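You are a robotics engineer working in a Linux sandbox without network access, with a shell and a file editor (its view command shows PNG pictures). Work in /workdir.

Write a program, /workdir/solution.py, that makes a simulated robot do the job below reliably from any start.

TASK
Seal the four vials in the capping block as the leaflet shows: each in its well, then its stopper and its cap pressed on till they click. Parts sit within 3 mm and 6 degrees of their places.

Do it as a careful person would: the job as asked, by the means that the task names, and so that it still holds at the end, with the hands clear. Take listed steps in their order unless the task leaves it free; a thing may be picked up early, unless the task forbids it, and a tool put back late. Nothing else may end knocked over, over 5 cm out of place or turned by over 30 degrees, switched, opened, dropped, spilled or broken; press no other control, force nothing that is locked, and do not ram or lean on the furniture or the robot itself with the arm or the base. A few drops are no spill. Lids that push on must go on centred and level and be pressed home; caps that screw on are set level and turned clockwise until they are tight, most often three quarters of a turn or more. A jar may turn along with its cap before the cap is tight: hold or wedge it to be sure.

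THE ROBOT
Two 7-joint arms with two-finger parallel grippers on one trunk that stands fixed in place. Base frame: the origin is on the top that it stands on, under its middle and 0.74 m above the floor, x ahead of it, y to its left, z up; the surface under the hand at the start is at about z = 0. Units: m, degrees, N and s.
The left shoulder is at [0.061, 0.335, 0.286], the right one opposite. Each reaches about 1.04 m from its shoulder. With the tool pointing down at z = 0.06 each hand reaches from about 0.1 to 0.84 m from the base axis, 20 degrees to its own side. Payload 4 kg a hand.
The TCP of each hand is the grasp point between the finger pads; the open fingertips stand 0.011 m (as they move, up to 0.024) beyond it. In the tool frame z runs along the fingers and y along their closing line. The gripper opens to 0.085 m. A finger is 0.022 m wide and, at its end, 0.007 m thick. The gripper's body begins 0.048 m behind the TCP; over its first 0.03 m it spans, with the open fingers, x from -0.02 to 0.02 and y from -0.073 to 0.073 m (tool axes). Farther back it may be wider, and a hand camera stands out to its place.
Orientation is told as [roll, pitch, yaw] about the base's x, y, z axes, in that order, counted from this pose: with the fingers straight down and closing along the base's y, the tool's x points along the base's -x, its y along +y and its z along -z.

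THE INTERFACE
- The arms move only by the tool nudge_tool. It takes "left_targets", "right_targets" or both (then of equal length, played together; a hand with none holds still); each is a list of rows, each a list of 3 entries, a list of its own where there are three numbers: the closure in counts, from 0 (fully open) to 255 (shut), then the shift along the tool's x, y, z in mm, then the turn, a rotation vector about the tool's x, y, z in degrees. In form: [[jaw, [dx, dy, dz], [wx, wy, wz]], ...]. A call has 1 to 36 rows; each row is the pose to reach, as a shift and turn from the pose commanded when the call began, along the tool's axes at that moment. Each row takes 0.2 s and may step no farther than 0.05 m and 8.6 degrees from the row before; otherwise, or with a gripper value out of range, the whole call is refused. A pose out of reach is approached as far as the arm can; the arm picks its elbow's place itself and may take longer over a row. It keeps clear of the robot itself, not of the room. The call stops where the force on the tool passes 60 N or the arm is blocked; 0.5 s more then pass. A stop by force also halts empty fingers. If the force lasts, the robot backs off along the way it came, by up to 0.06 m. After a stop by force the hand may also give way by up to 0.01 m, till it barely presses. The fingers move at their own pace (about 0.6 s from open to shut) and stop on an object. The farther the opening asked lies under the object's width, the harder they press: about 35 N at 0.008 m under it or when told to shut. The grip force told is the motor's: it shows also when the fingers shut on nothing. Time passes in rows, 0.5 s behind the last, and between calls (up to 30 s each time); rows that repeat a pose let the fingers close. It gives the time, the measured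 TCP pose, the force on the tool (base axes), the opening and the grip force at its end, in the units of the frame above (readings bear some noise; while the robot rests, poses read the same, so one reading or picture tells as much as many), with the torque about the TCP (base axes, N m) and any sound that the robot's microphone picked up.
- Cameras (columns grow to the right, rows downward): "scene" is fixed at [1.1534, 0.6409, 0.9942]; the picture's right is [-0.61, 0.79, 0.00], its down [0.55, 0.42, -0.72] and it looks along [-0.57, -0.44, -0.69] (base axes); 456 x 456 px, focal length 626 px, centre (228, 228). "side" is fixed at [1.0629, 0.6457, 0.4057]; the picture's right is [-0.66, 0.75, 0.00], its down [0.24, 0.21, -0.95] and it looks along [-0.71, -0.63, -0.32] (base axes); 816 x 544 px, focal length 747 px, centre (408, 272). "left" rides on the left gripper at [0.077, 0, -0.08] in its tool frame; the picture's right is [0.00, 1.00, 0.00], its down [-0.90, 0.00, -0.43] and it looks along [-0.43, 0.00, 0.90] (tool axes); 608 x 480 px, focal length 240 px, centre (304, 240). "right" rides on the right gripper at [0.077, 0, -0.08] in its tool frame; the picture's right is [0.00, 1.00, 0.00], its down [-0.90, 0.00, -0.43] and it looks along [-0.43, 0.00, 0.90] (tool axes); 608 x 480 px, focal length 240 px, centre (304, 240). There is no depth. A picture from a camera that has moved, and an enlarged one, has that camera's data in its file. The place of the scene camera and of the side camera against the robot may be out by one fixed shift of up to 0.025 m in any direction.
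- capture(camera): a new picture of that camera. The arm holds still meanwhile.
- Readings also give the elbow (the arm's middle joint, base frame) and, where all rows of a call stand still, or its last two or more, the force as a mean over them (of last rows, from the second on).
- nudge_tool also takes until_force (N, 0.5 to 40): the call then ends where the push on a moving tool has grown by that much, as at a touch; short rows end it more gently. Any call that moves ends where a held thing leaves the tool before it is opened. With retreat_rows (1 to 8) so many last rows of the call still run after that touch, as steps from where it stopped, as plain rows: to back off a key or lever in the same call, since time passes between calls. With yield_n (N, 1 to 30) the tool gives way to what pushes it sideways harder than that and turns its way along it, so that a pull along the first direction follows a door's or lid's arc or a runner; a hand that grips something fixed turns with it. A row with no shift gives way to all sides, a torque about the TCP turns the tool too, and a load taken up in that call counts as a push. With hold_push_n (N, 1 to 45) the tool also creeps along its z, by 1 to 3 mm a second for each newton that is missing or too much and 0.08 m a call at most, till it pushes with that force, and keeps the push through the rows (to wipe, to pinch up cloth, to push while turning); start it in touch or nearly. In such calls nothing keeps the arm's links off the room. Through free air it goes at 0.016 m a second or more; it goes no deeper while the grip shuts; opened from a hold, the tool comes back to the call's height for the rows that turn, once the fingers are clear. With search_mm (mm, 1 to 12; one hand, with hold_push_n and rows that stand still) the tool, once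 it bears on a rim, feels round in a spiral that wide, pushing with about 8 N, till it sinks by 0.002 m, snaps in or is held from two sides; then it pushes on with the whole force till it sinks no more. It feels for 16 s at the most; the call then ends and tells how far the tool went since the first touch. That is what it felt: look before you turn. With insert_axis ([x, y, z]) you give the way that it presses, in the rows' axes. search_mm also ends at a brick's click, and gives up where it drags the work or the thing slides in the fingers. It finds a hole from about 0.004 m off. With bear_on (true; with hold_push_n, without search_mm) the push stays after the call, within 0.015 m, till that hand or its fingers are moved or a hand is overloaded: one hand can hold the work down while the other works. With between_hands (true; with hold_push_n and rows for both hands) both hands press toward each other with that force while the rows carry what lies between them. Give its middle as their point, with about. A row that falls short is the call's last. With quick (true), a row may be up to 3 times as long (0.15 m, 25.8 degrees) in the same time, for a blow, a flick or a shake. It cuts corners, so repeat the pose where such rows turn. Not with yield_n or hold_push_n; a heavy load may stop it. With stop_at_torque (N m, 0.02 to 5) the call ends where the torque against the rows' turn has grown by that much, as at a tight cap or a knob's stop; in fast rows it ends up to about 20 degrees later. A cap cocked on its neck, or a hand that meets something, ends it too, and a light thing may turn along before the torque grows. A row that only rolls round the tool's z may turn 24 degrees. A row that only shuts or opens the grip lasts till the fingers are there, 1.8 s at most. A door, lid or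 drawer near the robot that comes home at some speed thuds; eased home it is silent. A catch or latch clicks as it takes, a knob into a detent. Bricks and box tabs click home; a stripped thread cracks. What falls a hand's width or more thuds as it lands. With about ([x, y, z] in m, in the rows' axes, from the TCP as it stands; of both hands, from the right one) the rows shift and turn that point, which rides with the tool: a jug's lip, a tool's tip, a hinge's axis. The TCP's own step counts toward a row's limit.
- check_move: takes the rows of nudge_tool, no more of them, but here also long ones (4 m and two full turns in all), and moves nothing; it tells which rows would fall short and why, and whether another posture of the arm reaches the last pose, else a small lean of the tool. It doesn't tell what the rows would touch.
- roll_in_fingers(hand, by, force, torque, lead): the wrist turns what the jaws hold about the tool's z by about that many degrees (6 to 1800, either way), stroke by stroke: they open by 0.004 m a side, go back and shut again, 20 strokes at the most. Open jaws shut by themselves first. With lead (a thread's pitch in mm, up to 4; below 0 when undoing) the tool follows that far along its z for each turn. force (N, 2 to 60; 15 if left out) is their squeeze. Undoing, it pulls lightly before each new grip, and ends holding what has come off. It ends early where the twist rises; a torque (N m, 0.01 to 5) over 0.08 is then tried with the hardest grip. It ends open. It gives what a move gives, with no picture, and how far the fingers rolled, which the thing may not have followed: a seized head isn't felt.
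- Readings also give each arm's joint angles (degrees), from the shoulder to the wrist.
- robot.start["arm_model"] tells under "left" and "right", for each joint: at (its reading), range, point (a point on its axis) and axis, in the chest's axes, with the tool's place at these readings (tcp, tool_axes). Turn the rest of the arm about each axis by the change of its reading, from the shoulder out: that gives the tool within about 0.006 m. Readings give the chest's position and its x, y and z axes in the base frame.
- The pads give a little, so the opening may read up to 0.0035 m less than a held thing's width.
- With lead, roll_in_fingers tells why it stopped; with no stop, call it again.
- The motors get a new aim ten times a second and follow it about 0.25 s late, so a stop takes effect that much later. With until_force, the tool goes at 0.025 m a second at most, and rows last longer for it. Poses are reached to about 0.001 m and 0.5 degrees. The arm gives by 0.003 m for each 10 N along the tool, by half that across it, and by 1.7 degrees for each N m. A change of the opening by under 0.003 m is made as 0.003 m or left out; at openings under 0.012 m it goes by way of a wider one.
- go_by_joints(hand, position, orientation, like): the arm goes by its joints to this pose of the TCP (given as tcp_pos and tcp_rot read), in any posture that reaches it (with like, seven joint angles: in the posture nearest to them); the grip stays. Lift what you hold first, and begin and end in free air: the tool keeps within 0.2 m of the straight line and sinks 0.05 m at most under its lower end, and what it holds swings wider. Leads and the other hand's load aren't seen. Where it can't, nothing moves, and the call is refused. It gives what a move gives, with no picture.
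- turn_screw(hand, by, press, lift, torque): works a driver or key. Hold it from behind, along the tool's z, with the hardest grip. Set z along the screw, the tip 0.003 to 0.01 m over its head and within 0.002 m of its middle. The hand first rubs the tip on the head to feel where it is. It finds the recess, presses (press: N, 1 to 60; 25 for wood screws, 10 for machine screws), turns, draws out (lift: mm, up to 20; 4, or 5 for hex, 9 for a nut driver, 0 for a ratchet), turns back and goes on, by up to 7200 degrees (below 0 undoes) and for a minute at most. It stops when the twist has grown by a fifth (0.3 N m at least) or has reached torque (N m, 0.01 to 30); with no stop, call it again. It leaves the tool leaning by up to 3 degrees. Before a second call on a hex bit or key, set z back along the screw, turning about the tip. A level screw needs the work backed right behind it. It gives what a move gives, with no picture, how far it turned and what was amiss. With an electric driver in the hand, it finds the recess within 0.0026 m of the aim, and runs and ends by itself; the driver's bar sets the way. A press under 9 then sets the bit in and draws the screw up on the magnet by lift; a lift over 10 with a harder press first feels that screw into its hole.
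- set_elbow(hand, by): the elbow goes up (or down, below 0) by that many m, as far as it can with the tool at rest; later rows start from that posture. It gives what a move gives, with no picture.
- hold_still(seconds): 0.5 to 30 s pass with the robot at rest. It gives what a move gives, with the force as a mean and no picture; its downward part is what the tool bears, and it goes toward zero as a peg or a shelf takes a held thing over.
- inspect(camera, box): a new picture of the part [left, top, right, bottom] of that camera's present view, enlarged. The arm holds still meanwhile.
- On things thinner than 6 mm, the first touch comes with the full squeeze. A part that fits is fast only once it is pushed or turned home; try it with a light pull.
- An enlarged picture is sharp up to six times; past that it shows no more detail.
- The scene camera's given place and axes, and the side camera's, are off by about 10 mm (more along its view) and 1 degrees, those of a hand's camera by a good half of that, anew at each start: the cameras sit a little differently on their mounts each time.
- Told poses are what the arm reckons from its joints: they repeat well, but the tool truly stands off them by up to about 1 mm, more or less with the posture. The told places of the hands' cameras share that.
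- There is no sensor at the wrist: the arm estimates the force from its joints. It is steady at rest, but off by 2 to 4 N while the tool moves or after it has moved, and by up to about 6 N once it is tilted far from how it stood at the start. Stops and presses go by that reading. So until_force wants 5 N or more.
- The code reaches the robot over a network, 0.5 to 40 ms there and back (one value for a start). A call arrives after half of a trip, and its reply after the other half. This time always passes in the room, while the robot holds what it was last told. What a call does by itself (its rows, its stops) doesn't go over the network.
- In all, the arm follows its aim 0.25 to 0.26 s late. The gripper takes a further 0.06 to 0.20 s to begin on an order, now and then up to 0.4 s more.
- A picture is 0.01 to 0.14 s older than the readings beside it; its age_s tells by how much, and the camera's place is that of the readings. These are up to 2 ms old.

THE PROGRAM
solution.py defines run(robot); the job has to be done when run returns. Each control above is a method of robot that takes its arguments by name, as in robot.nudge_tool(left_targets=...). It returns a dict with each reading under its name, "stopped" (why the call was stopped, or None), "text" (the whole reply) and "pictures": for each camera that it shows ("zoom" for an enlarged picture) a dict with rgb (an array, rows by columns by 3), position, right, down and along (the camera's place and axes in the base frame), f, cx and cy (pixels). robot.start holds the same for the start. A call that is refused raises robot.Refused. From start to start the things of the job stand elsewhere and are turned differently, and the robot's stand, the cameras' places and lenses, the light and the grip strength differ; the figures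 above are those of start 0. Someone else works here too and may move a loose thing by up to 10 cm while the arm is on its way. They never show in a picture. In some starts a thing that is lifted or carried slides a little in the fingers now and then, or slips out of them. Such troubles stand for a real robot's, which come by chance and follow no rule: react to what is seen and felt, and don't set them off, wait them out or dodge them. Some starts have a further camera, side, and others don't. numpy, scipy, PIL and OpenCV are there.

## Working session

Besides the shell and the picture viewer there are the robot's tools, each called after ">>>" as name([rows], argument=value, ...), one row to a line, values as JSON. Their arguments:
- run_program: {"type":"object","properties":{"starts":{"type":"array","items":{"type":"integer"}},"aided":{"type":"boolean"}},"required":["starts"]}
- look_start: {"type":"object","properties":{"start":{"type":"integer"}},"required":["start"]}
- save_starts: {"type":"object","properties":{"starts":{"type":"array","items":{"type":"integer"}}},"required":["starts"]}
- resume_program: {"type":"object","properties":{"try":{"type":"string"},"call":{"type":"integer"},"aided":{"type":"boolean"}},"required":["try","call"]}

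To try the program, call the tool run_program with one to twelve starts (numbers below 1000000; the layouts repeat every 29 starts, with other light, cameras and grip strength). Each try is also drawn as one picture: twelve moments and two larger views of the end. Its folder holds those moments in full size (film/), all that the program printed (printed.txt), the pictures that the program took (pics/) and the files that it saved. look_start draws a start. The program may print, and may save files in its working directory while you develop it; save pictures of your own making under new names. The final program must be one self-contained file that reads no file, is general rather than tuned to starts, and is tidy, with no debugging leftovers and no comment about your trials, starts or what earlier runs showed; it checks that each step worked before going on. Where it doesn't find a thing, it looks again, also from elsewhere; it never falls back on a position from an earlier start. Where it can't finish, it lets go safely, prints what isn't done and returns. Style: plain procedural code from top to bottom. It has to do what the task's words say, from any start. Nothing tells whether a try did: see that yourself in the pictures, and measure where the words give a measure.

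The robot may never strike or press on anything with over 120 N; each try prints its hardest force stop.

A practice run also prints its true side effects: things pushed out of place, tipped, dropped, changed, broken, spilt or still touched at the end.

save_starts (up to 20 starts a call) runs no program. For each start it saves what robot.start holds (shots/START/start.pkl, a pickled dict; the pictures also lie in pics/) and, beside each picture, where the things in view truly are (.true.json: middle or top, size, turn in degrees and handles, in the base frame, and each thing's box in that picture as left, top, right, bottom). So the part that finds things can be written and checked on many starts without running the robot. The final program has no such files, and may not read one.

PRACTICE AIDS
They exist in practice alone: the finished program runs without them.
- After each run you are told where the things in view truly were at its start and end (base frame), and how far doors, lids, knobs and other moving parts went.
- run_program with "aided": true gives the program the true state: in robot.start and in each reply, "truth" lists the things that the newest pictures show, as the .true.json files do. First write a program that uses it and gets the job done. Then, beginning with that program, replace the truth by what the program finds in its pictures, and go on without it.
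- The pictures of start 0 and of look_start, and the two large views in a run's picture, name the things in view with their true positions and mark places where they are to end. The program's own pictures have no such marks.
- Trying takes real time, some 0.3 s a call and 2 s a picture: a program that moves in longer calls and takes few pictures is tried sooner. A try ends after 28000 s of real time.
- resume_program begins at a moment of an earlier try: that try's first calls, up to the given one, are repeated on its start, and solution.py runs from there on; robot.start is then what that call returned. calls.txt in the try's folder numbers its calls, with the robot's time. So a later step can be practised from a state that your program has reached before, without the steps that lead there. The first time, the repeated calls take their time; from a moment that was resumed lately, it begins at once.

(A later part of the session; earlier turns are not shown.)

>>> run_program(starts=[207,236,265,228,257,286,223,252,218,247,205,231], aided=true)

```text
start 207: the program ran to its end; ended at 595 s after 513 calls; force stops 0; side effects: none; picture: runs/035_start207/film.png
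truly, at the start (base frame, m): vial capping block middle [0.002, -0.565, 0.013], turned 85.0 degrees; large clear vial middle [0.277, -0.334, 0.044], turned 9.0 degrees; small amber vial middle [0.297, -0.238, 0.035], turned 26.0 degrees; small amber vial middle [0.188, -0.391, 0.035], turned -116.0 degrees; large clear vial middle [-0.021, -0.229, 0.044], turned 164.0 degrees; orange vial stopper middle [0.152, -0.516, 0.006], turned -125.0 degrees; blue vial cap middle [0.117, -0.64, 0.007], turned -58.0 degrees; black vial stopper middle [0.153, -0.26, 0.006], turned -47.0 degrees; red vial cap middle [0.19, -0.726, 0.007], turned -81.0 degrees; black vial stopper middle [0.243, -0.489, 0.006], turned 124.0 degrees; red vial cap middle [0.237, -0.596, 0.007], turned 38.0 degrees; orange vial stopper middle [0.409, -0.756, 0.006], turned -147.0 degrees; blue vial cap middle [0.358, -0.479, 0.007], turned 26.0 degrees; vial sealing leaflet middle [0.527, -0.405, 0.133], turned -87.0 degrees; cracked brown pump rotor middle [0.37, 0.015, 0.018], turned -90.0 degrees; syrup pump leaflet middle [0.549, 0.195, 0.133], turned -90.0 degrees
truly, at the end (base frame, m): vial capping block middle [0.002, -0.565, 0.013], turned 85.0 degrees; large clear vial middle [-0.007, -0.667, 0.05], turned -92.0 degrees; small amber vial middle [0.006, -0.532, 0.041], turned -55.0 degrees; small amber vial middle [-0.001, -0.599, 0.041], turned -168.0 degrees; large clear vial middle [0.012, -0.464, 0.05], turned -72.0 degrees; orange vial stopper middle [0.012, -0.464, 0.092], turned -170.0 degrees; blue vial cap middle [0.012, -0.464, 0.094], turned -88.0 degrees; black vial stopper middle [0.006, -0.532, 0.074], turned 149.0 degrees; red vial cap middle [-0.001, -0.599, 0.076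], turned -111.0 degrees; black vial stopper middle [-0.001, -0.599, 0.074], turned 62.0 degrees; red vial cap middle [0.006, -0.532, 0.076], turned -19.0 degrees; orange vial stopper middle [-0.007, -0.667, 0.092], turned 159.0 degrees; blue vial cap middle [-0.007, -0.667, 0.094], turned -50.0 degrees
All four vials are sealed.

start 236: the program ran to its end; ended at 538 s after 445 calls; force stops 0; side effects: none; picture: runs/035_start236/film.png
truly, at the start (base frame, m): vial capping block middle [0.002, -0.565, 0.013], turned 85.0 degrees; large clear vial middle [0.277, -0.334, 0.044], turned 9.0 degrees; small amber vial middle [0.297, -0.238, 0.035], turned 26.0 degrees; small amber vial middle [0.188, -0.391, 0.035], turned -116.0 degrees; large clear vial middle [-0.021, -0.229, 0.044], turned 164.0 degrees; orange vial stopper middle [0.152, -0.516, 0.006], turned -125.0 degrees; blue vial cap middle [0.118, -0.64, 0.007], turned -58.0 degrees; black vial stopper middle [0.153, -0.26, 0.006], turned -47.0 degrees; red vial cap middle [0.191, -0.726, 0.007], turned -81.0 degrees; black vial stopper middle [0.243, -0.489, 0.006], turned 124.0 degrees; red vial cap middle [0.237, -0.596, 0.007], turned 38.0 degrees; orange vial stopper middle [0.409, -0.756, 0.006], turned -146.0 degrees; blue vial cap middle [0.358, -0.479, 0.007], turned 26.0 degrees; cracked brown pump rotor middle [0.37, 0.015, 0.018], turned -90.0 degrees; white pump rotor middle [0.37, 0.105, 0.018], turned -90.0 degrees; white pump rotor middle [0.2, 0.03, 0.018], turned -90.0 degrees
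truly, at the end (base frame, m): vial capping block middle [0.002, -0.565, 0.013], turned 85.0 degrees; large clear vial middle [-0.008, -0.667, 0.05], turned -89.0 degrees; small amber vial middle [0.006, -0.532, 0.041], turned -109.0 degrees; small amber vial middle [-0.001, -0.599, 0.041], turned -169.0 degrees; large clear vial middle [0.012, -0.463, 0.05], turned -76.0 degrees; orange vial stopper middle [0.012, -0.463, 0.092], turned -169.0 degrees; blue vial cap middle [0.012, -0.463, 0.094], turned -83.0 degrees; black vial stopper middle [0.006, -0.532, 0.074], turned 150.0 degrees; red vial cap middle [-0.001, -0.599, 0.076], turned -111.0 degrees; black vial stopper middle [-0.001, -0.599, 0.074], turned 63.0 degrees; red vial cap middle [0.006, -0.532, 0.076], turned -7.0 degrees; orange vial stopper middle [-0.008, -0.667, 0.092], turned 153.0 degrees; blue vial cap middle [-0.008, -0.667, 0.094], turned -47.0 degrees
All four vials are sealed.

start 265: the program ran to its end; ended at 884 s after 756 calls; force stops 0; side effects: none; picture: runs/035_start265/film.png
truly, at the start (base frame, m): vial capping block middle [0.002, -0.565, 0.013], turned 85.0 degrees; large clear vial middle [0.277, -0.334, 0.044], turned 9.0 degrees; small amber vial middle [0.297, -0.238, 0.035], turned 26.0 degrees; small amber vial middle [0.188, -0.391, 0.035], turned -116.0 degrees; large clear vial middle [-0.021, -0.229, 0.044], turned 164.0 degrees; orange vial stopper middle [0.152, -0.516, 0.006], turned -125.0 degrees; blue vial cap middle [0.117, -0.64, 0.007], turned -58.0 degrees; black vial stopper middle [0.153, -0.26, 0.006], turned -47.0 degrees; red vial cap middle [0.19, -0.726, 0.007], turned -81.0 degrees; black vial stopper middle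 [0.243, -0.489, 0.006], turned 124.0 degrees; red vial cap middle [0.237, -0.596, 0.007], turned 38.0 degrees; orange vial stopper middle [0.409, -0.756, 0.006], turned -147.0 degrees; blue vial cap middle [0.358, -0.479, 0.007], turned 26.0 degrees; cracked brown pump rotor middle [0.37, 0.015, 0.018], turned -90.0 degrees; white pump rotor middle [0.37, 0.105, 0.018], turned -90.0 degrees; white pump rotor middle [0.2, 0.03, 0.018], turned -90.0 degrees
truly, at the end (base frame, m): vial capping block middle [0.002, -0.565, 0.013], turned 85.0 degrees; large clear vial middle [-0.007, -0.667, 0.05], turned -88.0 degrees; small amber vial middle [0.005, -0.531, 0.041], turned -74.0 degrees; small amber vial middle [-0.001, -0.599, 0.041], turned -169.0 degrees; large clear vial middle [0.012, -0.464, 0.05], turned -71.0 degrees; orange vial stopper middle [0.012, -0.464, 0.092], turned -167.0 degrees; blue vial cap middle [0.012, -0.464, 0.094], turned -88.0 degrees; black vial stopper middle [0.005, -0.531, 0.074], turned 26.0 degrees; red vial cap middle [-0.001, -0.599, 0.076], turned -111.0 degrees; black vial stopper middle [-0.001, -0.599, 0.074], turned 64.0 degrees; red vial cap middle [0.005, -0.531, 0.076], turned -18.0 degrees; orange vial stopper middle [-0.007, -0.667, 0.092], turned 160.0 degrees; blue vial cap middle [-0.007, -0.667, 0.094], turned -49.0 degrees
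All four vials are sealed.

start 228: the program ran to its end; ended at 532 s after 411 calls; force stops 0; side effects: none; picture: runs/035_start228/film.png
truly, at the start (base frame, m): vial capping block middle [0.214, -0.416, 0.013], turned -87.0 degrees; large clear vial middle [0.213, -0.175, 0.044], turned 86.0 degrees; small amber vial middle [0.363, -0.326, 0.035], turned 149.0 degrees; small amber vial middle [0.099, -0.103, 0.035], turned 160.0 degrees; large clear vial middle [0.353, -0.253, 0.044], turned 3.0 degrees; orange vial stopper middle [0.084, -0.422, 0.006], turned 45.0 degrees; blue vial cap middle [0.109, -0.694, 0.007], turned -129.0 degrees; black vial stopper middle [-0.033, -0.323, 0.006], turned 166.0 degrees; red vial cap middle [0.361, -0.667, 0.007], turned 58.0 degrees; black vial stopper middle [0.171, -0.721, 0.006], turned -102.0 degrees; red vial cap middle [0.287, -0.651, 0.007], turned 34.0 degrees; orange vial stopper middle [0.203, -0.628, 0.006], turned -11.0 degrees; blue vial cap middle [0.23, -0.765, 0.007], turned 4.0 degrees; cracked brown pump rotor middle [0.37, 0.015, 0.018], turned -90.0 degrees; white pump rotor middle [0.37, 0.105, 0.018], turned -90.0 degrees; white pump rotor middle [0.2, 0.03, 0.018], turned -90.0 degrees
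truly, at the end (base frame, m): vial capping block middle [0.214, -0.416, 0.013], turned -87.0 degrees; large clear vial middle [0.209, -0.314, 0.05], turned 152.0 degrees; small amber vial middle [0.212, -0.382, 0.041], turned 111.0 degrees; small amber vial middle [0.215, -0.45, 0.041], turned 18.0 degrees; large clear vial middle [0.218, -0.517, 0.05], turned -42.0 degrees; orange vial stopper middle [0.209, -0.314, 0.092], turned 61.0 degrees; blue vial cap middle [0.209, -0.314, 0.094], turned -57.0 degrees; black vial stopper middle [0.212, -0.382, 0.074], turned 79.0 degrees; red vial cap middle [0.212, -0.382, 0.076], turned 133.0 degrees; black vial stopper middle [0.215, -0.45, 0.074], turned -72.0 degrees; red vial cap middle [0.215, -0.45, 0.076], turned 49.0 degrees; orange vial stopper middle [0.218, -0.517, 0.092], turned 3.0 degrees; blue vial cap middle [0.218, -0.517, 0.094], turned 19.0 degrees
All four vials are sealed.

start 257: the program ran to its end; ended at 556 s after 429 calls; force stops 0; side effects: none; picture: runs/035_start257/film.png
truly, at the start (base frame, m): vial capping block middle [0.214, -0.416, 0.013], turned -87.0 degrees; large clear vial middle [0.213, -0.175, 0.044], turned 86.0 degrees; small amber vial middle [0.363, -0.326, 0.035], turned 149.0 degrees; small amber vial middle [0.099, -0.103, 0.035], turned 160.0 degrees; large clear vial middle [0.353, -0.253, 0.044], turned 3.0 degrees; orange vial stopper middle [0.084, -0.422, 0.006], turned 45.0 degrees; blue vial cap middle [0.109, -0.694, 0.007], turned -129.0 degrees; black vial stopper middle [-0.033, -0.323, 0.006], turned 166.0 degrees; red vial cap middle [0.361, -0.667, 0.007], turned 58.0 degrees; black vial stopper middle [0.171, -0.721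, 0.006], turned -102.0 degrees; red vial cap middle [0.287, -0.651, 0.007], turned 34.0 degrees; orange vial stopper middle [0.203, -0.628, 0.006], turned -11.0 degrees; blue vial cap middle [0.23, -0.765, 0.007], turned 4.0 degrees; syrup pump leaflet middle [0.549, 0.195, 0.133], turned -90.0 degrees; cracked brown pump rotor middle [0.37, 0.015, 0.018], turned -90.0 degrees; white pump rotor middle [0.37, 0.105, 0.018], turned -90.0 degrees
truly, at the end (base frame, m): vial capping block middle [0.214, -0.416, 0.013], turned -87.0 degrees; large clear vial middle [0.209, -0.314, 0.05], turned 152.0 degrees; small amber vial middle [0.212, -0.382, 0.041], turned 117.0 degrees; small amber vial middle [0.216, -0.449, 0.041], turned 18.0 degrees; large clear vial middle [0.218, -0.518, 0.05], turned -75.0 degrees; orange vial stopper middle [0.209, -0.314, 0.092], turned 59.0 degrees; blue vial cap middle [0.209, -0.314, 0.094], turned -62.0 degrees; black vial stopper middle [0.212, -0.382, 0.074], turned 88.0 degrees; red vial cap middle [0.212, -0.382, 0.076], turned 134.0 degrees; black vial stopper middle [0.216, -0.449, 0.074], turned -71.0 degrees; red vial cap middle [0.216, -0.449, 0.076], turned 49.0 degrees; orange vial stopper middle [0.218, -0.518, 0.092], turned 4.0 degrees; blue vial cap middle [0.218, -0.518, 0.094], turned 26.0 degrees
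All four vials are sealed.

start 286: the program ran to its end; ended at 537 s after 441 calls; force stops 0; side effects: none; picture: runs/035_start286/film.png
truly, at the start (base frame, m): vial capping block middle [0.214, -0.416, 0.013], turned -87.0 degrees; large clear vial middle [0.213, -0.175, 0.044], turned 86.0 degrees; small amber vial middle [0.363, -0.326, 0.035], turned 149.0 degrees; small amber vial middle [0.099, -0.103, 0.035], turned 160.0 degrees; large clear vial middle [0.353, -0.253, 0.044], turned 3.0 degrees; orange vial stopper middle [0.084, -0.422, 0.006], turned 45.0 degrees; blue vial cap middle [0.109, -0.694, 0.007], turned -129.0 degrees; black vial stopper middle [-0.033, -0.323, 0.006], turned 166.0 degrees; red vial cap middle [0.361, -0.667, 0.007], turned 58.0 degrees; black vial stopper middle [0.171, -0.721, 0.006], turned -102.0 degrees; red vial cap middle [0.287, -0.651, 0.007], turned 34.0 degrees; orange vial stopper middle [0.203, -0.628, 0.006], turned -11.0 degrees; blue vial cap middle [0.23, -0.765, 0.007], turned 4.0 degrees; cracked brown pump rotor middle [0.37, 0.015, 0.018], turned -90.0 degrees; white pump rotor middle [0.37, 0.105, 0.018], turned -90.0 degrees; white pump rotor middle [0.2, 0.03, 0.018], turned -90.0 degrees
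truly, at the end (base frame, m): vial capping block middle [0.214, -0.416, 0.013], turned -87.0 degrees; large clear vial middle [0.209, -0.314, 0.05], turned 153.0 degrees; small amber vial middle [0.212, -0.382, 0.041], turned 142.0 degrees; small amber vial middle [0.216, -0.45, 0.041], turned 18.0 degrees; large clear vial middle [0.219, -0.517, 0.05], turned -66.0 degrees; orange vial stopper middle [0.209, -0.314, 0.092], turned 60.0 degrees; blue vial cap middle [0.209, -0.314, 0.094], turned -62.0 degrees; black vial stopper middle [0.212, -0.382, 0.074], turned 82.0 degrees; red vial cap middle [0.212, -0.382, 0.076], turned 133.0 degrees; black vial stopper middle [0.216, -0.45, 0.074], turned -68.0 degrees; red vial cap middle [0.216, -0.45, 0.076], turned 49.0 degrees; orange vial stopper middle [0.219, -0.517, 0.092], turned 3.0 degrees; blue vial cap middle [0.219, -0.517, 0.094], turned 20.0 degrees
All four vials are sealed.

start 223: the program ran to its end; ended at 533 s after 452 calls; force stops 0; side effects: none; picture: runs/035_start223/film.png
truly, at the start (base frame, m): vial capping block middle [0.237, -0.432, 0.013], turned -90.0 degrees; large clear vial middle [0.168, -0.043, 0.044], turned -100.0 degrees; small amber vial middle [0.341, -0.343, 0.035], turned 174.0 degrees; small amber vial middle [0.094, -0.238, 0.035], turned 124.0 degrees; large clear vial middle [0.307, -0.185, 0.044], turned 33.0 degrees; orange vial stopper middle [0.158, -0.337, 0.006], turned 110.0 degrees; blue vial cap middle [0.361, -0.446, 0.007], turned 65.0 degrees; black vial stopper middle [0.21, -0.126, 0.006], turned 108.0 degrees; red vial cap middle [0.167, -0.772, 0.007], turned 179.0 degrees; black vial stopper middle [0.122, -0.636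, 0.006], turned -98.0 degrees; red vial cap middle [0.141, -0.425, 0.007], turned -168.0 degrees; orange vial stopper middle [0.219, -0.607, 0.006], turned -164.0 degrees; blue vial cap middle [0.072, -0.766, 0.007], turned -74.0 degrees; vial sealing leaflet middle [0.555, -0.506, 0.133], turned -83.0 degrees; cracked brown pump rotor middle [0.37, 0.015, 0.018], turned -90.0 degrees; white pump rotor middle [0.37, 0.105, 0.018], turned -90.0 degrees
truly, at the end (base frame, m): vial capping block middle [0.237, -0.432, 0.013], turned -90.0 degrees; large clear vial middle [0.238, -0.533, 0.05], turned 140.0 degrees; small amber vial middle [0.237, -0.398, 0.041], turned 159.0 degrees; small amber vial middle [0.237, -0.465, 0.041], turned -1.0 degrees; large clear vial middle [0.237, -0.33, 0.05], turned 26.0 degrees; orange vial stopper middle [0.237, -0.33, 0.092], turned 94.0 degrees; blue vial cap middle [0.237, -0.33, 0.094], turned 144.0 degrees; black vial stopper middle [0.237, -0.398, 0.074], turned 92.0 degrees; red vial cap middle [0.237, -0.398, 0.076], turned -99.0 degrees; black vial stopper middle [0.237, -0.465, 0.074], turned -57.0 degrees; red vial cap middle [0.237, -0.465, 0.076], turned -141.0 degrees; orange vial stopper middle [0.238, -0.533, 0.092], turned -150.0 degrees; blue vial cap middle [0.238, -0.533, 0.094], turned -37.0 degrees; vial sealing leaflet middle [0.555, -0.506, 0.133], turned -83.0 degrees
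All four vials are sealed.

start 252: the program ran to its end; ended at 508 s after 436 calls; force stops 0; side effects: none; picture: runs/035_start252/film.png
truly, at the start (base frame, m): vial capping block middle [0.237, -0.432, 0.013], turned -90.0 degrees; large clear vial middle [0.168, -0.043, 0.044], turned -100.0 degrees; small amber vial middle [0.341, -0.343, 0.035], turned 174.0 degrees; small amber vial middle [0.094, -0.238, 0.035], turned 124.0 degrees; large clear vial middle [0.307, -0.185, 0.044], turned 33.0 degrees; orange vial stopper middle [0.158, -0.337, 0.006], turned 110.0 degrees; blue vial cap middle [0.361, -0.446, 0.007], turned 65.0 degrees; black vial stopper middle [0.21, -0.126, 0.006], turned 108.0 degrees; red vial cap middle [0.167, -0.772, 0.007], turned 179.0 degrees; black vial stopper middle [0.122, -0.636, 0.006], turned -98.0 degrees; red vial cap middle [0.141, -0.425, 0.007], turned -168.0 degrees; orange vial stopper middle [0.219, -0.607, 0.006], turned -164.0 degrees; blue vial cap middle [0.072, -0.766, 0.007], turned -74.0 degrees; vial sealing leaflet middle [0.555, -0.506, 0.133], turned -83.0 degrees; cracked brown pump rotor middle [0.37, 0.015, 0.018], turned -90.0 degrees; white pump rotor middle [0.37, 0.105, 0.018], turned -90.0 degrees
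truly, at the end (base frame, m): vial capping block middle [0.237, -0.432, 0.013], turned -90.0 degrees; large clear vial middle [0.238, -0.533, 0.05], turned 139.0 degrees; small amber vial middle [0.237, -0.398, 0.041], turned 159.0 degrees; small amber vial middle [0.237, -0.465, 0.041], turned -3.0 degrees; large clear vial middle [0.237, -0.33, 0.05], turned 26.0 degrees; orange vial stopper middle [0.237, -0.33, 0.092], turned 94.0 degrees; blue vial cap middle [0.237, -0.33, 0.094], turned 132.0 degrees; black vial stopper middle [0.237, -0.398, 0.074], turned 95.0 degrees; red vial cap middle [0.237, -0.398, 0.076], turned -84.0 degrees; black vial stopper middle [0.237, -0.465, 0.074], turned -59.0 degrees; red vial cap middle [0.237, -0.465, 0.076], turned -153.0 degrees; orange vial stopper middle [0.238, -0.533, 0.092], turned -157.0 degrees; blue vial cap middle [0.238, -0.533, 0.094], turned -37.0 degrees; vial sealing leaflet middle [0.555, -0.506, 0.133], turned -83.0 degrees
All four vials are sealed.

start 218: the program ran to its end; ended at 424 s after 365 calls; force stops 0; side effects: none; picture: runs/035_start218/film.png
truly, at the start (base frame, m): vial capping block middle [0.225, -0.405, 0.013], turned -83.0 degrees; large clear vial middle [0.336, -0.248, 0.044], turned -28.0 degrees; small amber vial middle [0.248, -0.093, 0.035], turned -51.0 degrees; small amber vial middle [0.142, -0.096, 0.035], turned 112.0 degrees; large clear vial middle [0.382, -0.362, 0.044], turned 141.0 degrees; orange vial stopper middle [0.374, -0.508, 0.006], turned 165.0 degrees; blue vial cap middle [0.327, -0.617, 0.007], turned 173.0 degrees; black vial stopper middle [0.097, -0.25, 0.006], turned 42.0 degrees; red vial cap middle [0.36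, -0.455, 0.007], turned 179.0 degrees; black vial stopper middle [0.131, -0.802, 0.006], turned 24.0 degrees; red vial cap middle [0.149, -0.702, 0.007], turned 143.0 degrees; orange vial stopper middle [0.23, -0.651, 0.006], turned 29.0 degrees; blue vial cap middle [0.304, -0.775, 0.007], turned -88.0 degrees; cracked brown pump rotor middle [0.37, 0.015, 0.018], turned -90.0 degrees; white pump rotor middle [0.37, 0.105, 0.018], turned -90.0 degrees; vial sealing leaflet middle [0.556, -0.497, 0.133], turned -84.0 degrees
truly, at the end (base frame, m): vial capping block middle [0.225, -0.405, 0.013], turned -83.0 degrees; large clear vial middle [0.212, -0.305, 0.05], turned -35.0 degrees; small amber vial middle [0.221, -0.372, 0.041], turned -74.0 degrees; small amber vial middle [0.229, -0.438, 0.041], turned -24.0 degrees; large clear vial middle [0.238, -0.506, 0.05], turned 98.0 degrees; orange vial stopper middle [0.212, -0.305, 0.092], turned -129.0 degrees; blue vial cap middle [0.212, -0.305, 0.094], turned -136.0 degrees; black vial stopper middle [0.221, -0.372, 0.074], turned 56.0 degrees; red vial cap middle [0.221, -0.372, 0.076], turned -151.0 degrees; black vial stopper middle [0.229, -0.438, 0.074], turned 107.0 degrees; red vial cap middle [0.229, -0.438, 0.076], turned -180.0 degrees; orange vial stopper middle [0.238, -0.506, 0.092], turned 41.0 degrees; blue vial cap middle [0.238, -0.506, 0.094], turned -73.0 degrees; vial sealing leaflet middle [0.556, -0.497, 0.133], turned -84.0 degrees
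All four vials are sealed.

start 247: the program ran to its end; ended at 426 s after 367 calls; force stops 0; side effects: none; picture: runs/035_start247/film.png
truly, at the start (base frame, m): vial capping block middle [0.225, -0.405, 0.013], turned -83.0 degrees; large clear vial middle [0.336, -0.248, 0.044], turned -28.0 degrees; small amber vial middle [0.248, -0.093, 0.035], turned -51.0 degrees; small amber vial middle [0.142, -0.096, 0.035], turned 112.0 degrees; large clear vial middle [0.382, -0.362, 0.044], turned 141.0 degrees; orange vial stopper middle [0.374, -0.508, 0.006], turned 165.0 degrees; blue vial cap middle [0.327, -0.617, 0.007], turned 173.0 degrees; black vial stopper middle [0.097, -0.25, 0.006], turned 42.0 degrees; red vial cap middle [0.36, -0.455, 0.007], turned 179.0 degrees; black vial stopper middle [0.132, -0.802, 0.006], turned 24.0 degrees; red vial cap middle [0.15, -0.702, 0.007], turned 143.0 degrees; orange vial stopper middle [0.23, -0.65, 0.006], turned 29.0 degrees; blue vial cap middle [0.304, -0.775, 0.007], turned -88.0 degrees; vial sealing leaflet middle [0.556, -0.497, 0.133], turned -84.0 degrees; syrup pump leaflet middle [0.549, 0.195, 0.133], turned -90.0 degrees; cracked brown pump rotor middle [0.37, 0.015, 0.018], turned -90.0 degrees
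truly, at the end (base frame, m): vial capping block middle [0.225, -0.405, 0.013], turned -83.0 degrees; large clear vial middle [0.212, -0.304, 0.05], turned -35.0 degrees; small amber vial middle [0.221, -0.371, 0.041], turned -73.0 degrees; small amber vial middle [0.23, -0.438, 0.041], turned -24.0 degrees; large clear vial middle [0.239, -0.506, 0.05], turned 95.0 degrees; orange vial stopper middle [0.212, -0.304, 0.092], turned -129.0 degrees; blue vial cap middle [0.212, -0.304, 0.094], turned -134.0 degrees; black vial stopper middle [0.221, -0.371, 0.074], turned 63.0 degrees; red vial cap middle [0.221, -0.371, 0.076], turned -174.0 degrees; black vial stopper middle [0.23, -0.438, 0.074], turned 107.0 degrees; red vial cap middle [0.23, -0.438, 0.076], turned -180.0 degrees; orange vial stopper middle [0.239, -0.506, 0.092], turned 44.0 degrees; blue vial cap middle [0.239, -0.506, 0.094], turned -73.0 degrees; vial sealing leaflet middle [0.556, -0.497, 0.133], turned -84.0 degrees
All four vials are sealed.

start 205: the program ran to its end; ended at 467 s after 401 calls; force stops 0; side effects: none; picture: runs/035_start205/film.png
truly, at the start (base frame, m): vial capping block middle [0.136, 0.033, 0.013], turned 80.0 degrees; large clear vial middle [0.198, 0.35, 0.044], turned 51.0 degrees; small amber vial middle [0.247, 0.019, 0.035], turned 10.0 degrees; small amber vial middle [0.372, 0.407, 0.035], turned -80.0 degrees; large clear vial middle [0.049, 0.432, 0.044], turned 5.0 degrees; orange vial stopper middle [0.244, 0.198, 0.006], turned 138.0 degrees; blue vial cap middle [0.228, -0.271, 0.007], turned 90.0 degrees; black vial stopper middle [0.173, 0.275, 0.006], turned 114.0 degrees; red vial cap middle [0.385, 0.135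, 0.007], turned 149.0 degrees; black vial stopper middle [0.021, 0.14, 0.006], turned 32.0 degrees; red vial cap middle [0.291, -0.125, 0.007], turned -118.0 degrees; orange vial stopper middle [0.28, 0.088, 0.006], turned 139.0 degrees; blue vial cap middle [0.365, -0.149, 0.007], turned -120.0 degrees; vial sealing leaflet middle [0.543, 0.152, 0.133], turned -91.0 degrees; cracked brown pump rotor middle [0.37, 0.515, 0.018], turned -90.0 degrees
truly, at the end (base frame, m): vial capping block middle [0.136, 0.033, 0.013], turned 80.0 degrees; large clear vial middle [0.154, 0.134, 0.05], turned 104.0 degrees; small amber vial middle [0.142, 0.067, 0.041], turned 27.0 degrees; small amber vial middle [0.129, 0.0, 0.041], turned 130.0 degrees; large clear vial middle [0.118, -0.068, 0.05], turned -174.0 degrees; orange vial stopper middle [0.154, 0.134, 0.092], turned 146.0 degrees; blue vial cap middle [0.118, -0.068, 0.094], turned 82.0 degrees; black vial stopper middle [0.129, 0.0, 0.074], turned 106.0 degrees; red vial cap middle [0.142, 0.067, 0.076], turned 171.0 degrees; black vial stopper middle [0.142, 0.067, 0.074], turned 20.0 degrees; red vial cap middle [0.129, 0.0, 0.076], turned -88.0 degrees; orange vial stopper middle [0.118, -0.068, 0.092], turned 72.0 degrees; blue vial cap middle [0.154, 0.134, 0.094], turned -75.0 degrees; syrup pump leaflet middle [0.549, 0.695, 0.133], turned -90.0 degrees; white pump rotor middle [0.37, 0.605, 0.018], turned -90.0 degrees; brass pump nut middle [0.37, 0.675, 0.007], turned 180.0 degrees
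All four vials are sealed.

start 231: the program ran to its end; ended at 472 s after 402 calls; force stops 0; side effects: none; picture: runs/035_start231/film.png
truly, at the start (base frame, m): vial capping block middle [0.126, 0.112, 0.013], turned 100.0 degrees; large clear vial middle [0.34, 0.136, 0.044], turned -126.0 degrees; small amber vial middle [0.264, 0.419, 0.035], turned 146.0 degrees; small amber vial middle [0.248, 0.208, 0.035], turned -89.0 degrees; large clear vial middle [0.103, 0.425, 0.044], turned 7.0 degrees; orange vial stopper middle [0.262, 0.344, 0.006], turned 21.0 degrees; blue vial cap middle [0.321, -0.287, 0.007], turned -31.0 degrees; black vial stopper middle [0.134, -0.162, 0.006], turned 172.0 degrees; red vial cap middle [0.247, -0.096, 0.007], turned -83.0 degrees; black vial stopper middle [0.302, -0.062, 0.006], turned 127.0 degrees; red vial cap middle [0.182, -0.312, 0.007], turned 172.0 degrees; orange vial stopper middle [0.373, 0.029, 0.006], turned 28.0 degrees; blue vial cap middle [0.298, 0.028, 0.007], turned -147.0 degrees; vial sealing leaflet middle [0.524, 0.136, 0.133], turned -85.0 degrees; cracked brown pump rotor middle [0.37, 0.515, 0.018], turned -90.0 degrees
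truly, at the end (base frame, m): vial capping block middle [0.126, 0.112, 0.013], turned 100.0 degrees; large clear vial middle [0.144, 0.012, 0.05], turned 138.0 degrees; small amber vial middle [0.133, 0.079, 0.041], turned 147.0 degrees; small amber vial middle [0.121, 0.146, 0.041], turned -74.0 degrees; large clear vial middle [0.109, 0.213, 0.05], turned 165.0 degrees; orange vial stopper middle [0.109, 0.213, 0.092], turned -40.0 degrees; blue vial cap middle [0.109, 0.213, 0.094], turned -8.0 degrees; black vial stopper middle [0.133, 0.079, 0.074], turned -178.0 degrees; red vial cap middle [0.121, 0.146, 0.076], turned -53.0 degrees; black vial stopper middle [0.121, 0.146, 0.074], turned 165.0 degrees; red vial cap middle [0.133, 0.079, 0.076], turned 172.0 degrees; orange vial stopper middle [0.144, 0.012, 0.092], turned 58.0 degrees; blue vial cap middle [0.144, 0.012, 0.094], turned -125.0 degrees; syrup pump leaflet middle [0.549, 0.695, 0.133], turned -90.0 degrees; white pump rotor middle [0.37, 0.605, 0.018], turned -90.0 degrees; brass pump nut middle [0.37, 0.675, 0.007], turned 180.0 degrees
All four vials are sealed.
```

```bash
cd /workdir && ls && cat build.sh && N=14 python3 an.py 035 | grep -v -E "INHAND|UNTWISTED" | sed -E 's/ +/ /g' | cut -c1-170 | head -120
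```

```text
an.py
build.sh
camvar.py
cands.pkl
dev.py
ds.py
exp1.py
final_v1.py
geo0.py
kin0.py
lay.py
lg.sh
lib0.py
m1.py
mont.py
mounts.pkl
mounts7.pkl
mrun.py
ov.py
p1.py
p10.py
p11.py
p12.py
p13.py
p14.py
p15.py
p16.py
p17.py
p18.py
p19.py
p2.py
p20.py
p21.py
p22.py
p23.py
p24.py
p25.py
p26.py
p27.py
p28.py
p29.py
p3.py
p4.py
p5.py
p6.py
p7.py
p8.py
p9.py
pics
pm.py
pv.py
runs
sh.sh
shots
sol_aided_old.py
solution.py
src
src_ctx4
src_ctx5
src_ctx7
start0
summ.py
t1.py
t10.py
t11.py
t12.py
t13.py
t2.py
t3.py
t4.py
t5.py
t6.py
t7.py
t8.py
t9.py
v
#!/bin/bash
cd /workdir
cat src/a_head.py src/a2.py src/b_plan.py src/c_move.py src/d_see.py src/d2.py src/e_job.py > v/full.py
if [ "$1" = final ]; then grep -v -E "^\s*log\(" v/full.py > solution.py; else cat v/full.py src/y_log.py > solution.py; fi
python3 -c "import ast;ast.parse(open('solution.py').read())" && wc -l solution.py
runs/035_start205 plans 14 checks 0 stock 5 cpu 34
 110 s20 L66 #1 clear vial [0.051 0.429] None left -33 -75.00 135.00 5.80 [0.3 | PICK clear vial [0.051 0.429] [0.05 0.433]
 114 s21 L69 #1 clear vial [0.051 0.429] None left -33 -75.00 135.00 5.80 [0.3 | AGAIN [-0.071 0.957] 0.26
 173 s31 L120 #3 amber vial [0.247 0.018] 1 right 0 -120.00 -105.00 1.56 [0.141 | AGAIN [-3.07 -3.25] 0.14
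 210 s41 L161 #5 clear vial [0.199 0.348] 0 right -12 165.00 -142.50 1.78 [0.15 | PICK clear vial [0.199 0.348] [0.198 0.351]
 300 s55 L244 #8 orange stopper [0.245 0.196] 0 right 0 -112.50 -105.00 0.75 [0 | PICK orange stopper [0.245 0.196] [0.244 0.199]
 319 s60 L274 #9 black stopper [0.023 0.138] 1 right 0 -90.00 -105.00 0.58 [0.1 | PICK black stopper [0.023 0.138] [0.021 0.141]
 340 s64 L302 #10 black stopper [0.174 0.273] 2 right -12 -157.50 -165.00 1.14 [ | PICK black stopper [0.174 0.273] [0.173 0.276]
 443 s86 L433 #14 blue cap [ 0.23 -0.271] 3 left 0 120.00 112.50 0.82 [ 0.118 -0 | PICK blue cap [ 0.23 -0.271] [ 0.227 -0.271]
runs/035_start207 plans 17 checks 0 stock 5 cpu 68
 290 s58 L207 #5 amber vial [ 0.297 -0.239] 2 right -12 172.50 67.50 2.68 [ 0.0 | AGAIN [ 3.1 -2.03] 0.05
 336 s66 L244 #7 clear vial [-0.022 -0.229] 3 right -24 -52.50 67.50 4.38 [ 0.0 | AGAIN [ 0.151 -0.34 ] 0.34
 494 s97 L434 #13 red cap [ 0.19 -0.727] 1 right 0 105.00 75.00 0.47 [-0.001 -0. | LOWER right 8.50
 518 s104 L469 #14 red cap [ 0.237 -0.597] 1 right 0 120.00 75.00 0.52 [-0.002 -0 | LOWER right 10.20
 525 s106 L479 #14 red cap [ 0.237 -0.597] 1 right 0 120.00 75.00 0.52 [-0.002 -0 | LOWER right 2.80
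 ... 1 more
runs/035_start218 plans 12 checks 0 stock 2 cpu 33
 140 s30 L94 #1 clear vial [ 0.381 -0.363] 3 right 12 -45.00 -90.00 1.64 [ 0.2 | LOWER right 1.88
 320 s61 L281 #8 black stopper [ 0.098 -0.25 ] 1 left -24 -120.00 -105.00 3.84 | LOWER left -3.27
runs/035_start223 plans 16 checks 0 stock 4 cpu 54
 167 s31 L104 #2 red cap [ 0.141 -0.425] None right -33 142.50 112.50 4.75 [ 0. | NOTE by outline 0.52 True
 252 s46 L181 #5 amber vial [ 0.341 -0.342] 1 left 12 112.50 97.50 1.75 [ 0.236 | PICK amber vial [ 0.341 -0.342] [ 0.338 -0.342]
 451 s87 L414 #13 red cap [ 0.1 -0.7] 2 right -12 90.00 135.00 1.07 [ 0.237 -0.4 | AGAIN [ 2.41 -2.19] 0.04
runs/035_start228 plans 19 checks 0 stock 2 cpu 79
 231 s41 L156 #8 amber vial [ 0.362 -0.326] 1 left 12 112.50 75.00 2.29 [ 0.211 | NOTE by outline 0.59 True
runs/035_start231 plans 14 checks 0 stock 1 cpu 35
 281 s56 L262 #8 orange stopper [0.262 0.344] 3 right -12 142.50 150.00 1.01 [0 | LOWER right 3.70
runs/035_start236 plans 14 checks 0 stock 4 cpu 61
 248 s52 L173 #3 clear vial [ 0.276 -0.333] 3 right -12 -180.00 82.50 2.23 [-0. | LOWER right -1.71
 526 s101 L476 #14 blue cap [ 0.117 -0.639] 0 right -24 97.50 67.50 2.41 [ 0.013 | LOWER right 1.62
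runs/035_start247 plans 12 checks 0 stock 2 cpu 33
 289 s58 L254 #7 orange stopper [ 0.375 -0.509] 0 right -24 105.00 172.50 2.36 | LOWER right 1.69
 319 s62 L284 #8 black stopper [ 0.098 -0.251] 1 left -24 -120.00 -105.00 3.84 | LOWER left 1.91
runs/035_start252 plans 15 checks 0 stock 2 cpu 56
 158 s31 L104 #2 red cap [ 0.141 -0.425] None right -33 142.50 112.50 4.73 [ 0. | NOTE by outline 0.53 True
runs/035_start257 plans 22 checks 0 stock 4 cpu 88
 157 s32 L104 #3 clear vial [ 0.353 -0.254] 3 right -12 142.50 97.50 1.60 [ 0.2 | AGAIN [3.01 0.73] 0.33
 384 s63 L281 #16 black stopper [ 0.171 -0.721] 2 right -12 112.50 142.50 1.45 [ | NOTE by outline 0.73 True
runs/035_start265 plans 16 checks 0 stock 3 cpu 88
 185 s37 L121 #2 black stopper [ 0.154 -0.26 ] None left -12 172.50 -180.00 3.3 | NOTE by outline 0.74 True
 240 s47 L170 #4 amber vial [ 0.3 -0.42] 2 right -12 157.50 75.00 2.02 [-0.001 | PICK amber vial [ 0.3 -0.42] [ 0.3 -0.423]
 381 s72 L312 #9 black stopper [ 0.14 -0.14] 1 right -12 -112.50 75.00 1.80 [ 0 | 381.2 r n13 -> [ 0.231 -0.37 0.153 167.241 -12. ] in row 13 (right hand): the held thing
 416 s81 L335 #9 black stopper [ 0.14 -0.14] 1 right -12 -112.50 75.00 1.80 [ 0 | NOTE examined black stopper [ 0.423 -0.364] [ 0.422 -0.356] [0.988 0.156 0. ] 0.07 False
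 430 s84 L344 #9 black stopper [ 0.14 -0.14] 1 right -12 -112.50 75.00 1.80 [ 0 | NOTE examined black stopper [ 0.417 -0.241] [ 0.414 -0.224] [1. 0.018 0. ] 0.21 False 3
 438 s87 L352 #9 black stopper [ 0.14 -0.14] 1 right -12 -112.50 75.00 1.80 [ 0 | NOTE examined black stopper [ 0.474 -0.284] [ 0.451 -0.284] [0.546 0.838 0. ] 0.25 False
 455 s90 L361 #9 black stopper [ 0.14 -0.14] 1 right -12 -112.50 75.00 1.80 [ 0 | NOTE examined black stopper [ 0.432 -0.541] [ 0.432 -0.549] [0.999 0.052 0. ] 0.29 False
 481 s99 L382 #9 black stopper [ 0.14 -0.14] 1 right -12 -112.50 75.00 1.80 [ 0 | NOTE examined black stopper [ 0.478 -0.316] [ 0.477 -0.316] [-0.999 -0.044 0. ] 0.26 Fal
 492 s102 L391 #9 black stopper [ 0.14 -0.14] 1 right -12 -112.50 75.00 1.80 [ 0 | NOTE examined black stopper [ 0.478 -0.254] [ 0.467 -0.257] [-0.539 -0.842 0. ] 0.32 Fa
 503 s105 L400 #9 black stopper [ 0.14 -0.14] 1 right -12 -112.50 75.00 1.80 [ 0 | NOTE examined black stopper [ 0.489 -0.212] [ 0.489 -0.244] [0.943 0.332 0. ] 0.31 Fals
 510 s108 L408 #9 black stopper [ 0.14 -0.14] 1 right -12 -112.50 75.00 1.80 [ 0 | NOTE examined black stopper [ 0.511 -0.225] [ 0.507 -0.199] [ 0.246 -0.969 0. ] 0.29 Fa
 541 s117 L430 #9 black stopper [ 0.14 -0.14] 1 right -12 -112.50 75.00 1.80 [ 0 | NOTE examined black stopper [ 0.424 -0.327] [ 0.428 -0.279] [0.992 0.127 0. ] 0.15 Fals
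 548 s120 L438 #9 black stopper [ 0.14 -0.14] 1 right -12 -112.50 75.00 1.80 [ 0 | NOTE examined black stopper [ 0.477 -0.23 ] [ 0.502 -0.228] [-0.999 -0.032 0. ] 0.29 Fa
 ... 12 more
runs/035_start286 plans 18 checks 0 stock 5 cpu 65
 157 s36 L106 #1 orange stopper [ 0.085 -0.422] None right -33 105.00 120.00 5. | LOWER right 4.57
 175 s39 L120 #3 clear vial [ 0.353 -0.254] 3 right -12 142.50 97.50 1.60 [ 0.2 | AGAIN [-3.56 2.65] 0.06
```

```bash
cd /workdir && ls runs/035_start265 | head; N=60 python3 an.py 035_start265 2>/dev/null| grep -v -E "INHAND|UNTWISTED" | sed -E 's/ +/ /g' | sed -E 's/^( [0-9]+ s[0-9]+ L[0-9]+ #[0-9]+)[^|]*\|/\1 |/' | cut -c1-170 | head -60; cat an.py | head -30
```

```text
calls.txt
film
film.png
log.txt
pics
printed.txt
rec.pkl
solution.py
runs/035_start265 plans 16 checks 0 stock 3 cpu 88
 185 s37 L121 #2 | NOTE by outline 0.74 True
 240 s47 L170 #4 | PICK amber vial [ 0.3 -0.42] [ 0.3 -0.423]
 381 s72 L312 #9 | 381.2 r n13 -> [ 0.231 -0.37 0.153 167.241 -12. ] in row 13 (right hand): the held thing left the tool; the commanded pos
 416 s81 L335 #9 | NOTE examined black stopper [ 0.423 -0.364] [ 0.422 -0.356] [0.988 0.156 0. ] 0.07 False 3
 430 s84 L344 #9 | NOTE examined black stopper [ 0.417 -0.241] [ 0.414 -0.224] [1. 0.018 0. ] 0.21 False 3
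 438 s87 L352 #9 | NOTE examined black stopper [ 0.474 -0.284] [ 0.451 -0.284] [0.546 0.838 0. ] 0.25 False 3
 455 s90 L361 #9 | NOTE examined black stopper [ 0.432 -0.541] [ 0.432 -0.549] [0.999 0.052 0. ] 0.29 False 3
 481 s99 L382 #9 | NOTE examined black stopper [ 0.478 -0.316] [ 0.477 -0.316] [-0.999 -0.044 0. ] 0.26 False 3
 492 s102 L391 #9 | NOTE examined black stopper [ 0.478 -0.254] [ 0.467 -0.257] [-0.539 -0.842 0. ] 0.32 False 3
 503 s105 L400 #9 | NOTE examined black stopper [ 0.489 -0.212] [ 0.489 -0.244] [0.943 0.332 0. ] 0.31 False 3
 510 s108 L408 #9 | NOTE examined black stopper [ 0.511 -0.225] [ 0.507 -0.199] [ 0.246 -0.969 0. ] 0.29 False 3
 541 s117 L430 #9 | NOTE examined black stopper [ 0.424 -0.327] [ 0.428 -0.279] [0.992 0.127 0. ] 0.15 False 3
 548 s120 L438 #9 | NOTE examined black stopper [ 0.477 -0.23 ] [ 0.502 -0.228] [-0.999 -0.032 0. ] 0.29 False 3
 555 s123 L446 #9 | NOTE examined black stopper [ 0.51 -0.28] [ 0.522 -0.289] [0. 0. 1.] 0.25 False 3
 572 s126 L456 #9 | NOTE examined black stopper [ 0.434 -0.476] [ 0.473 -0.437] [0.999 0.043 0. ] 0.45 False 3
 602 s135 L477 #9 | NOTE examined black stopper [ 0.518 -0.346] [ 0.496 -0.325] [0. 0. 1.] 0.30 False 3
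 609 s138 L485 #9 | NOTE examined black stopper [0.219 0.02 ] [0.225 0.027] [0. 0. 1.] 0.66 False 3
 617 s141 L493 #9 | NOTE examined black stopper [ 0.542 -0.284] [ 0.563 -0.262] [-0.999 0.037 0. ] 0.34 False 3
 627 s144 L501 #9 | NOTE examined black stopper [ 0.522 -0.31 ] [ 0.5 -0.322] [0. 0. 1.] 0.33 False 3
 656 s151 L519 #9 | NOTE examined black stopper [ 0.156 -0.408] [ 0.157 -0.408] [0. 0. 1.] 0.89 False 1
 710 s157 L548 #9 | NOTE examined black stopper [ 0.275 -0.383] [ 0.28 -0.386] [0. 0. 1.] 0.59 True 3
import sys,re,glob,numpy as np
from collections import Counter
import os; N=int(os.environ.get("N",12))
for run in sorted(r for a in sys.argv[1:] for r in glob.glob('runs/'+a+'*')):
    L=open(run+'/log.txt').read().split('\n'); t=0; plan=''; out=[]; n=0; C=Counter(); shot=''
    for i,l in enumerate(L):
        m=re.match(r'\s*(\d+\.\d) [lr] ',l)
        if m: t=float(m[1])
        s=l.strip(); w=s.split()
        if not w: continue
        f=lambda x:[float(a) for a in re.findall(r'-?\d+\.?\d*(?:e-?\d+)?',x)]
        bad=None; C[w[0]]+=1
        if w[0]=='shot': shot=w[1]
        if w[0]=='PLAN': n+=1; plan='#%d '%n+re.sub(r'\s+',' ',s[5:])[:62]
        elif w[0]=='PICK' and (s.endswith('None') or np.hypot(*(np.array(f(s)[:2])-f(s)[2:4]))>0.003): bad=s
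        elif w[0]=='AGAIN' and (f(s)[2]<0.36 or np.hypot(*f(s)[:2])>1.5): bad=s
        elif w[0]=='INHAND' and 'TRUE' in s and (np.abs(f(s)[3:6]).max()>2 or f(s)[6]>3): bad=s
        elif w[0]=='LOWER' and abs(f(s)[0])>1.6: bad=s
        elif w[0]=='PRESSED' and (f(s)[1]<1 or not -2.2<f(s)[0]<0.8): bad=s
        elif w[0]=='TOP' and (f(s)[2]<0.42 or np.hypot(*f(s)[:2])>1.6): bad=s
        elif w[0] in('UNTWISTED','SLID','Traceback','NOTE'): bad=s[:150]
        elif 'stopped' in l and 'until_force' not in l: bad=re.sub(r'err.*stopped','',s)[:130]
        elif 'stopped' in l and "'until_force': 12" in l: bad='PICK TOUCH '+s[:100]
        elif 'left the tool' in l or 'thud' in l: bad=s[:40]+s[-90:]
        if bad: out.append('  %d s%s L%d %s | %s'%(t,shot,i+1,plan,bad))
    print(run,'plans',n,'checks',C['check'],'stock',C['STOCK'],L[-1]); 
    for o in out[:N]: print(o)
    if len(out)>N: print('  ... %d more'%(len(out)-N))
```

```bash
cd /workdir && ./build.sh final && awk 'length>120' solution.py | wc -l && python3 -m pyflakes solution.py 2>/dev/null | head; grep -n -i -E "truth|open\(|pickle|\.json|start [0-9]|trial" solution.py | head; cp solution.py final_v2.py
```

```text
1592 solution.py
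0
```

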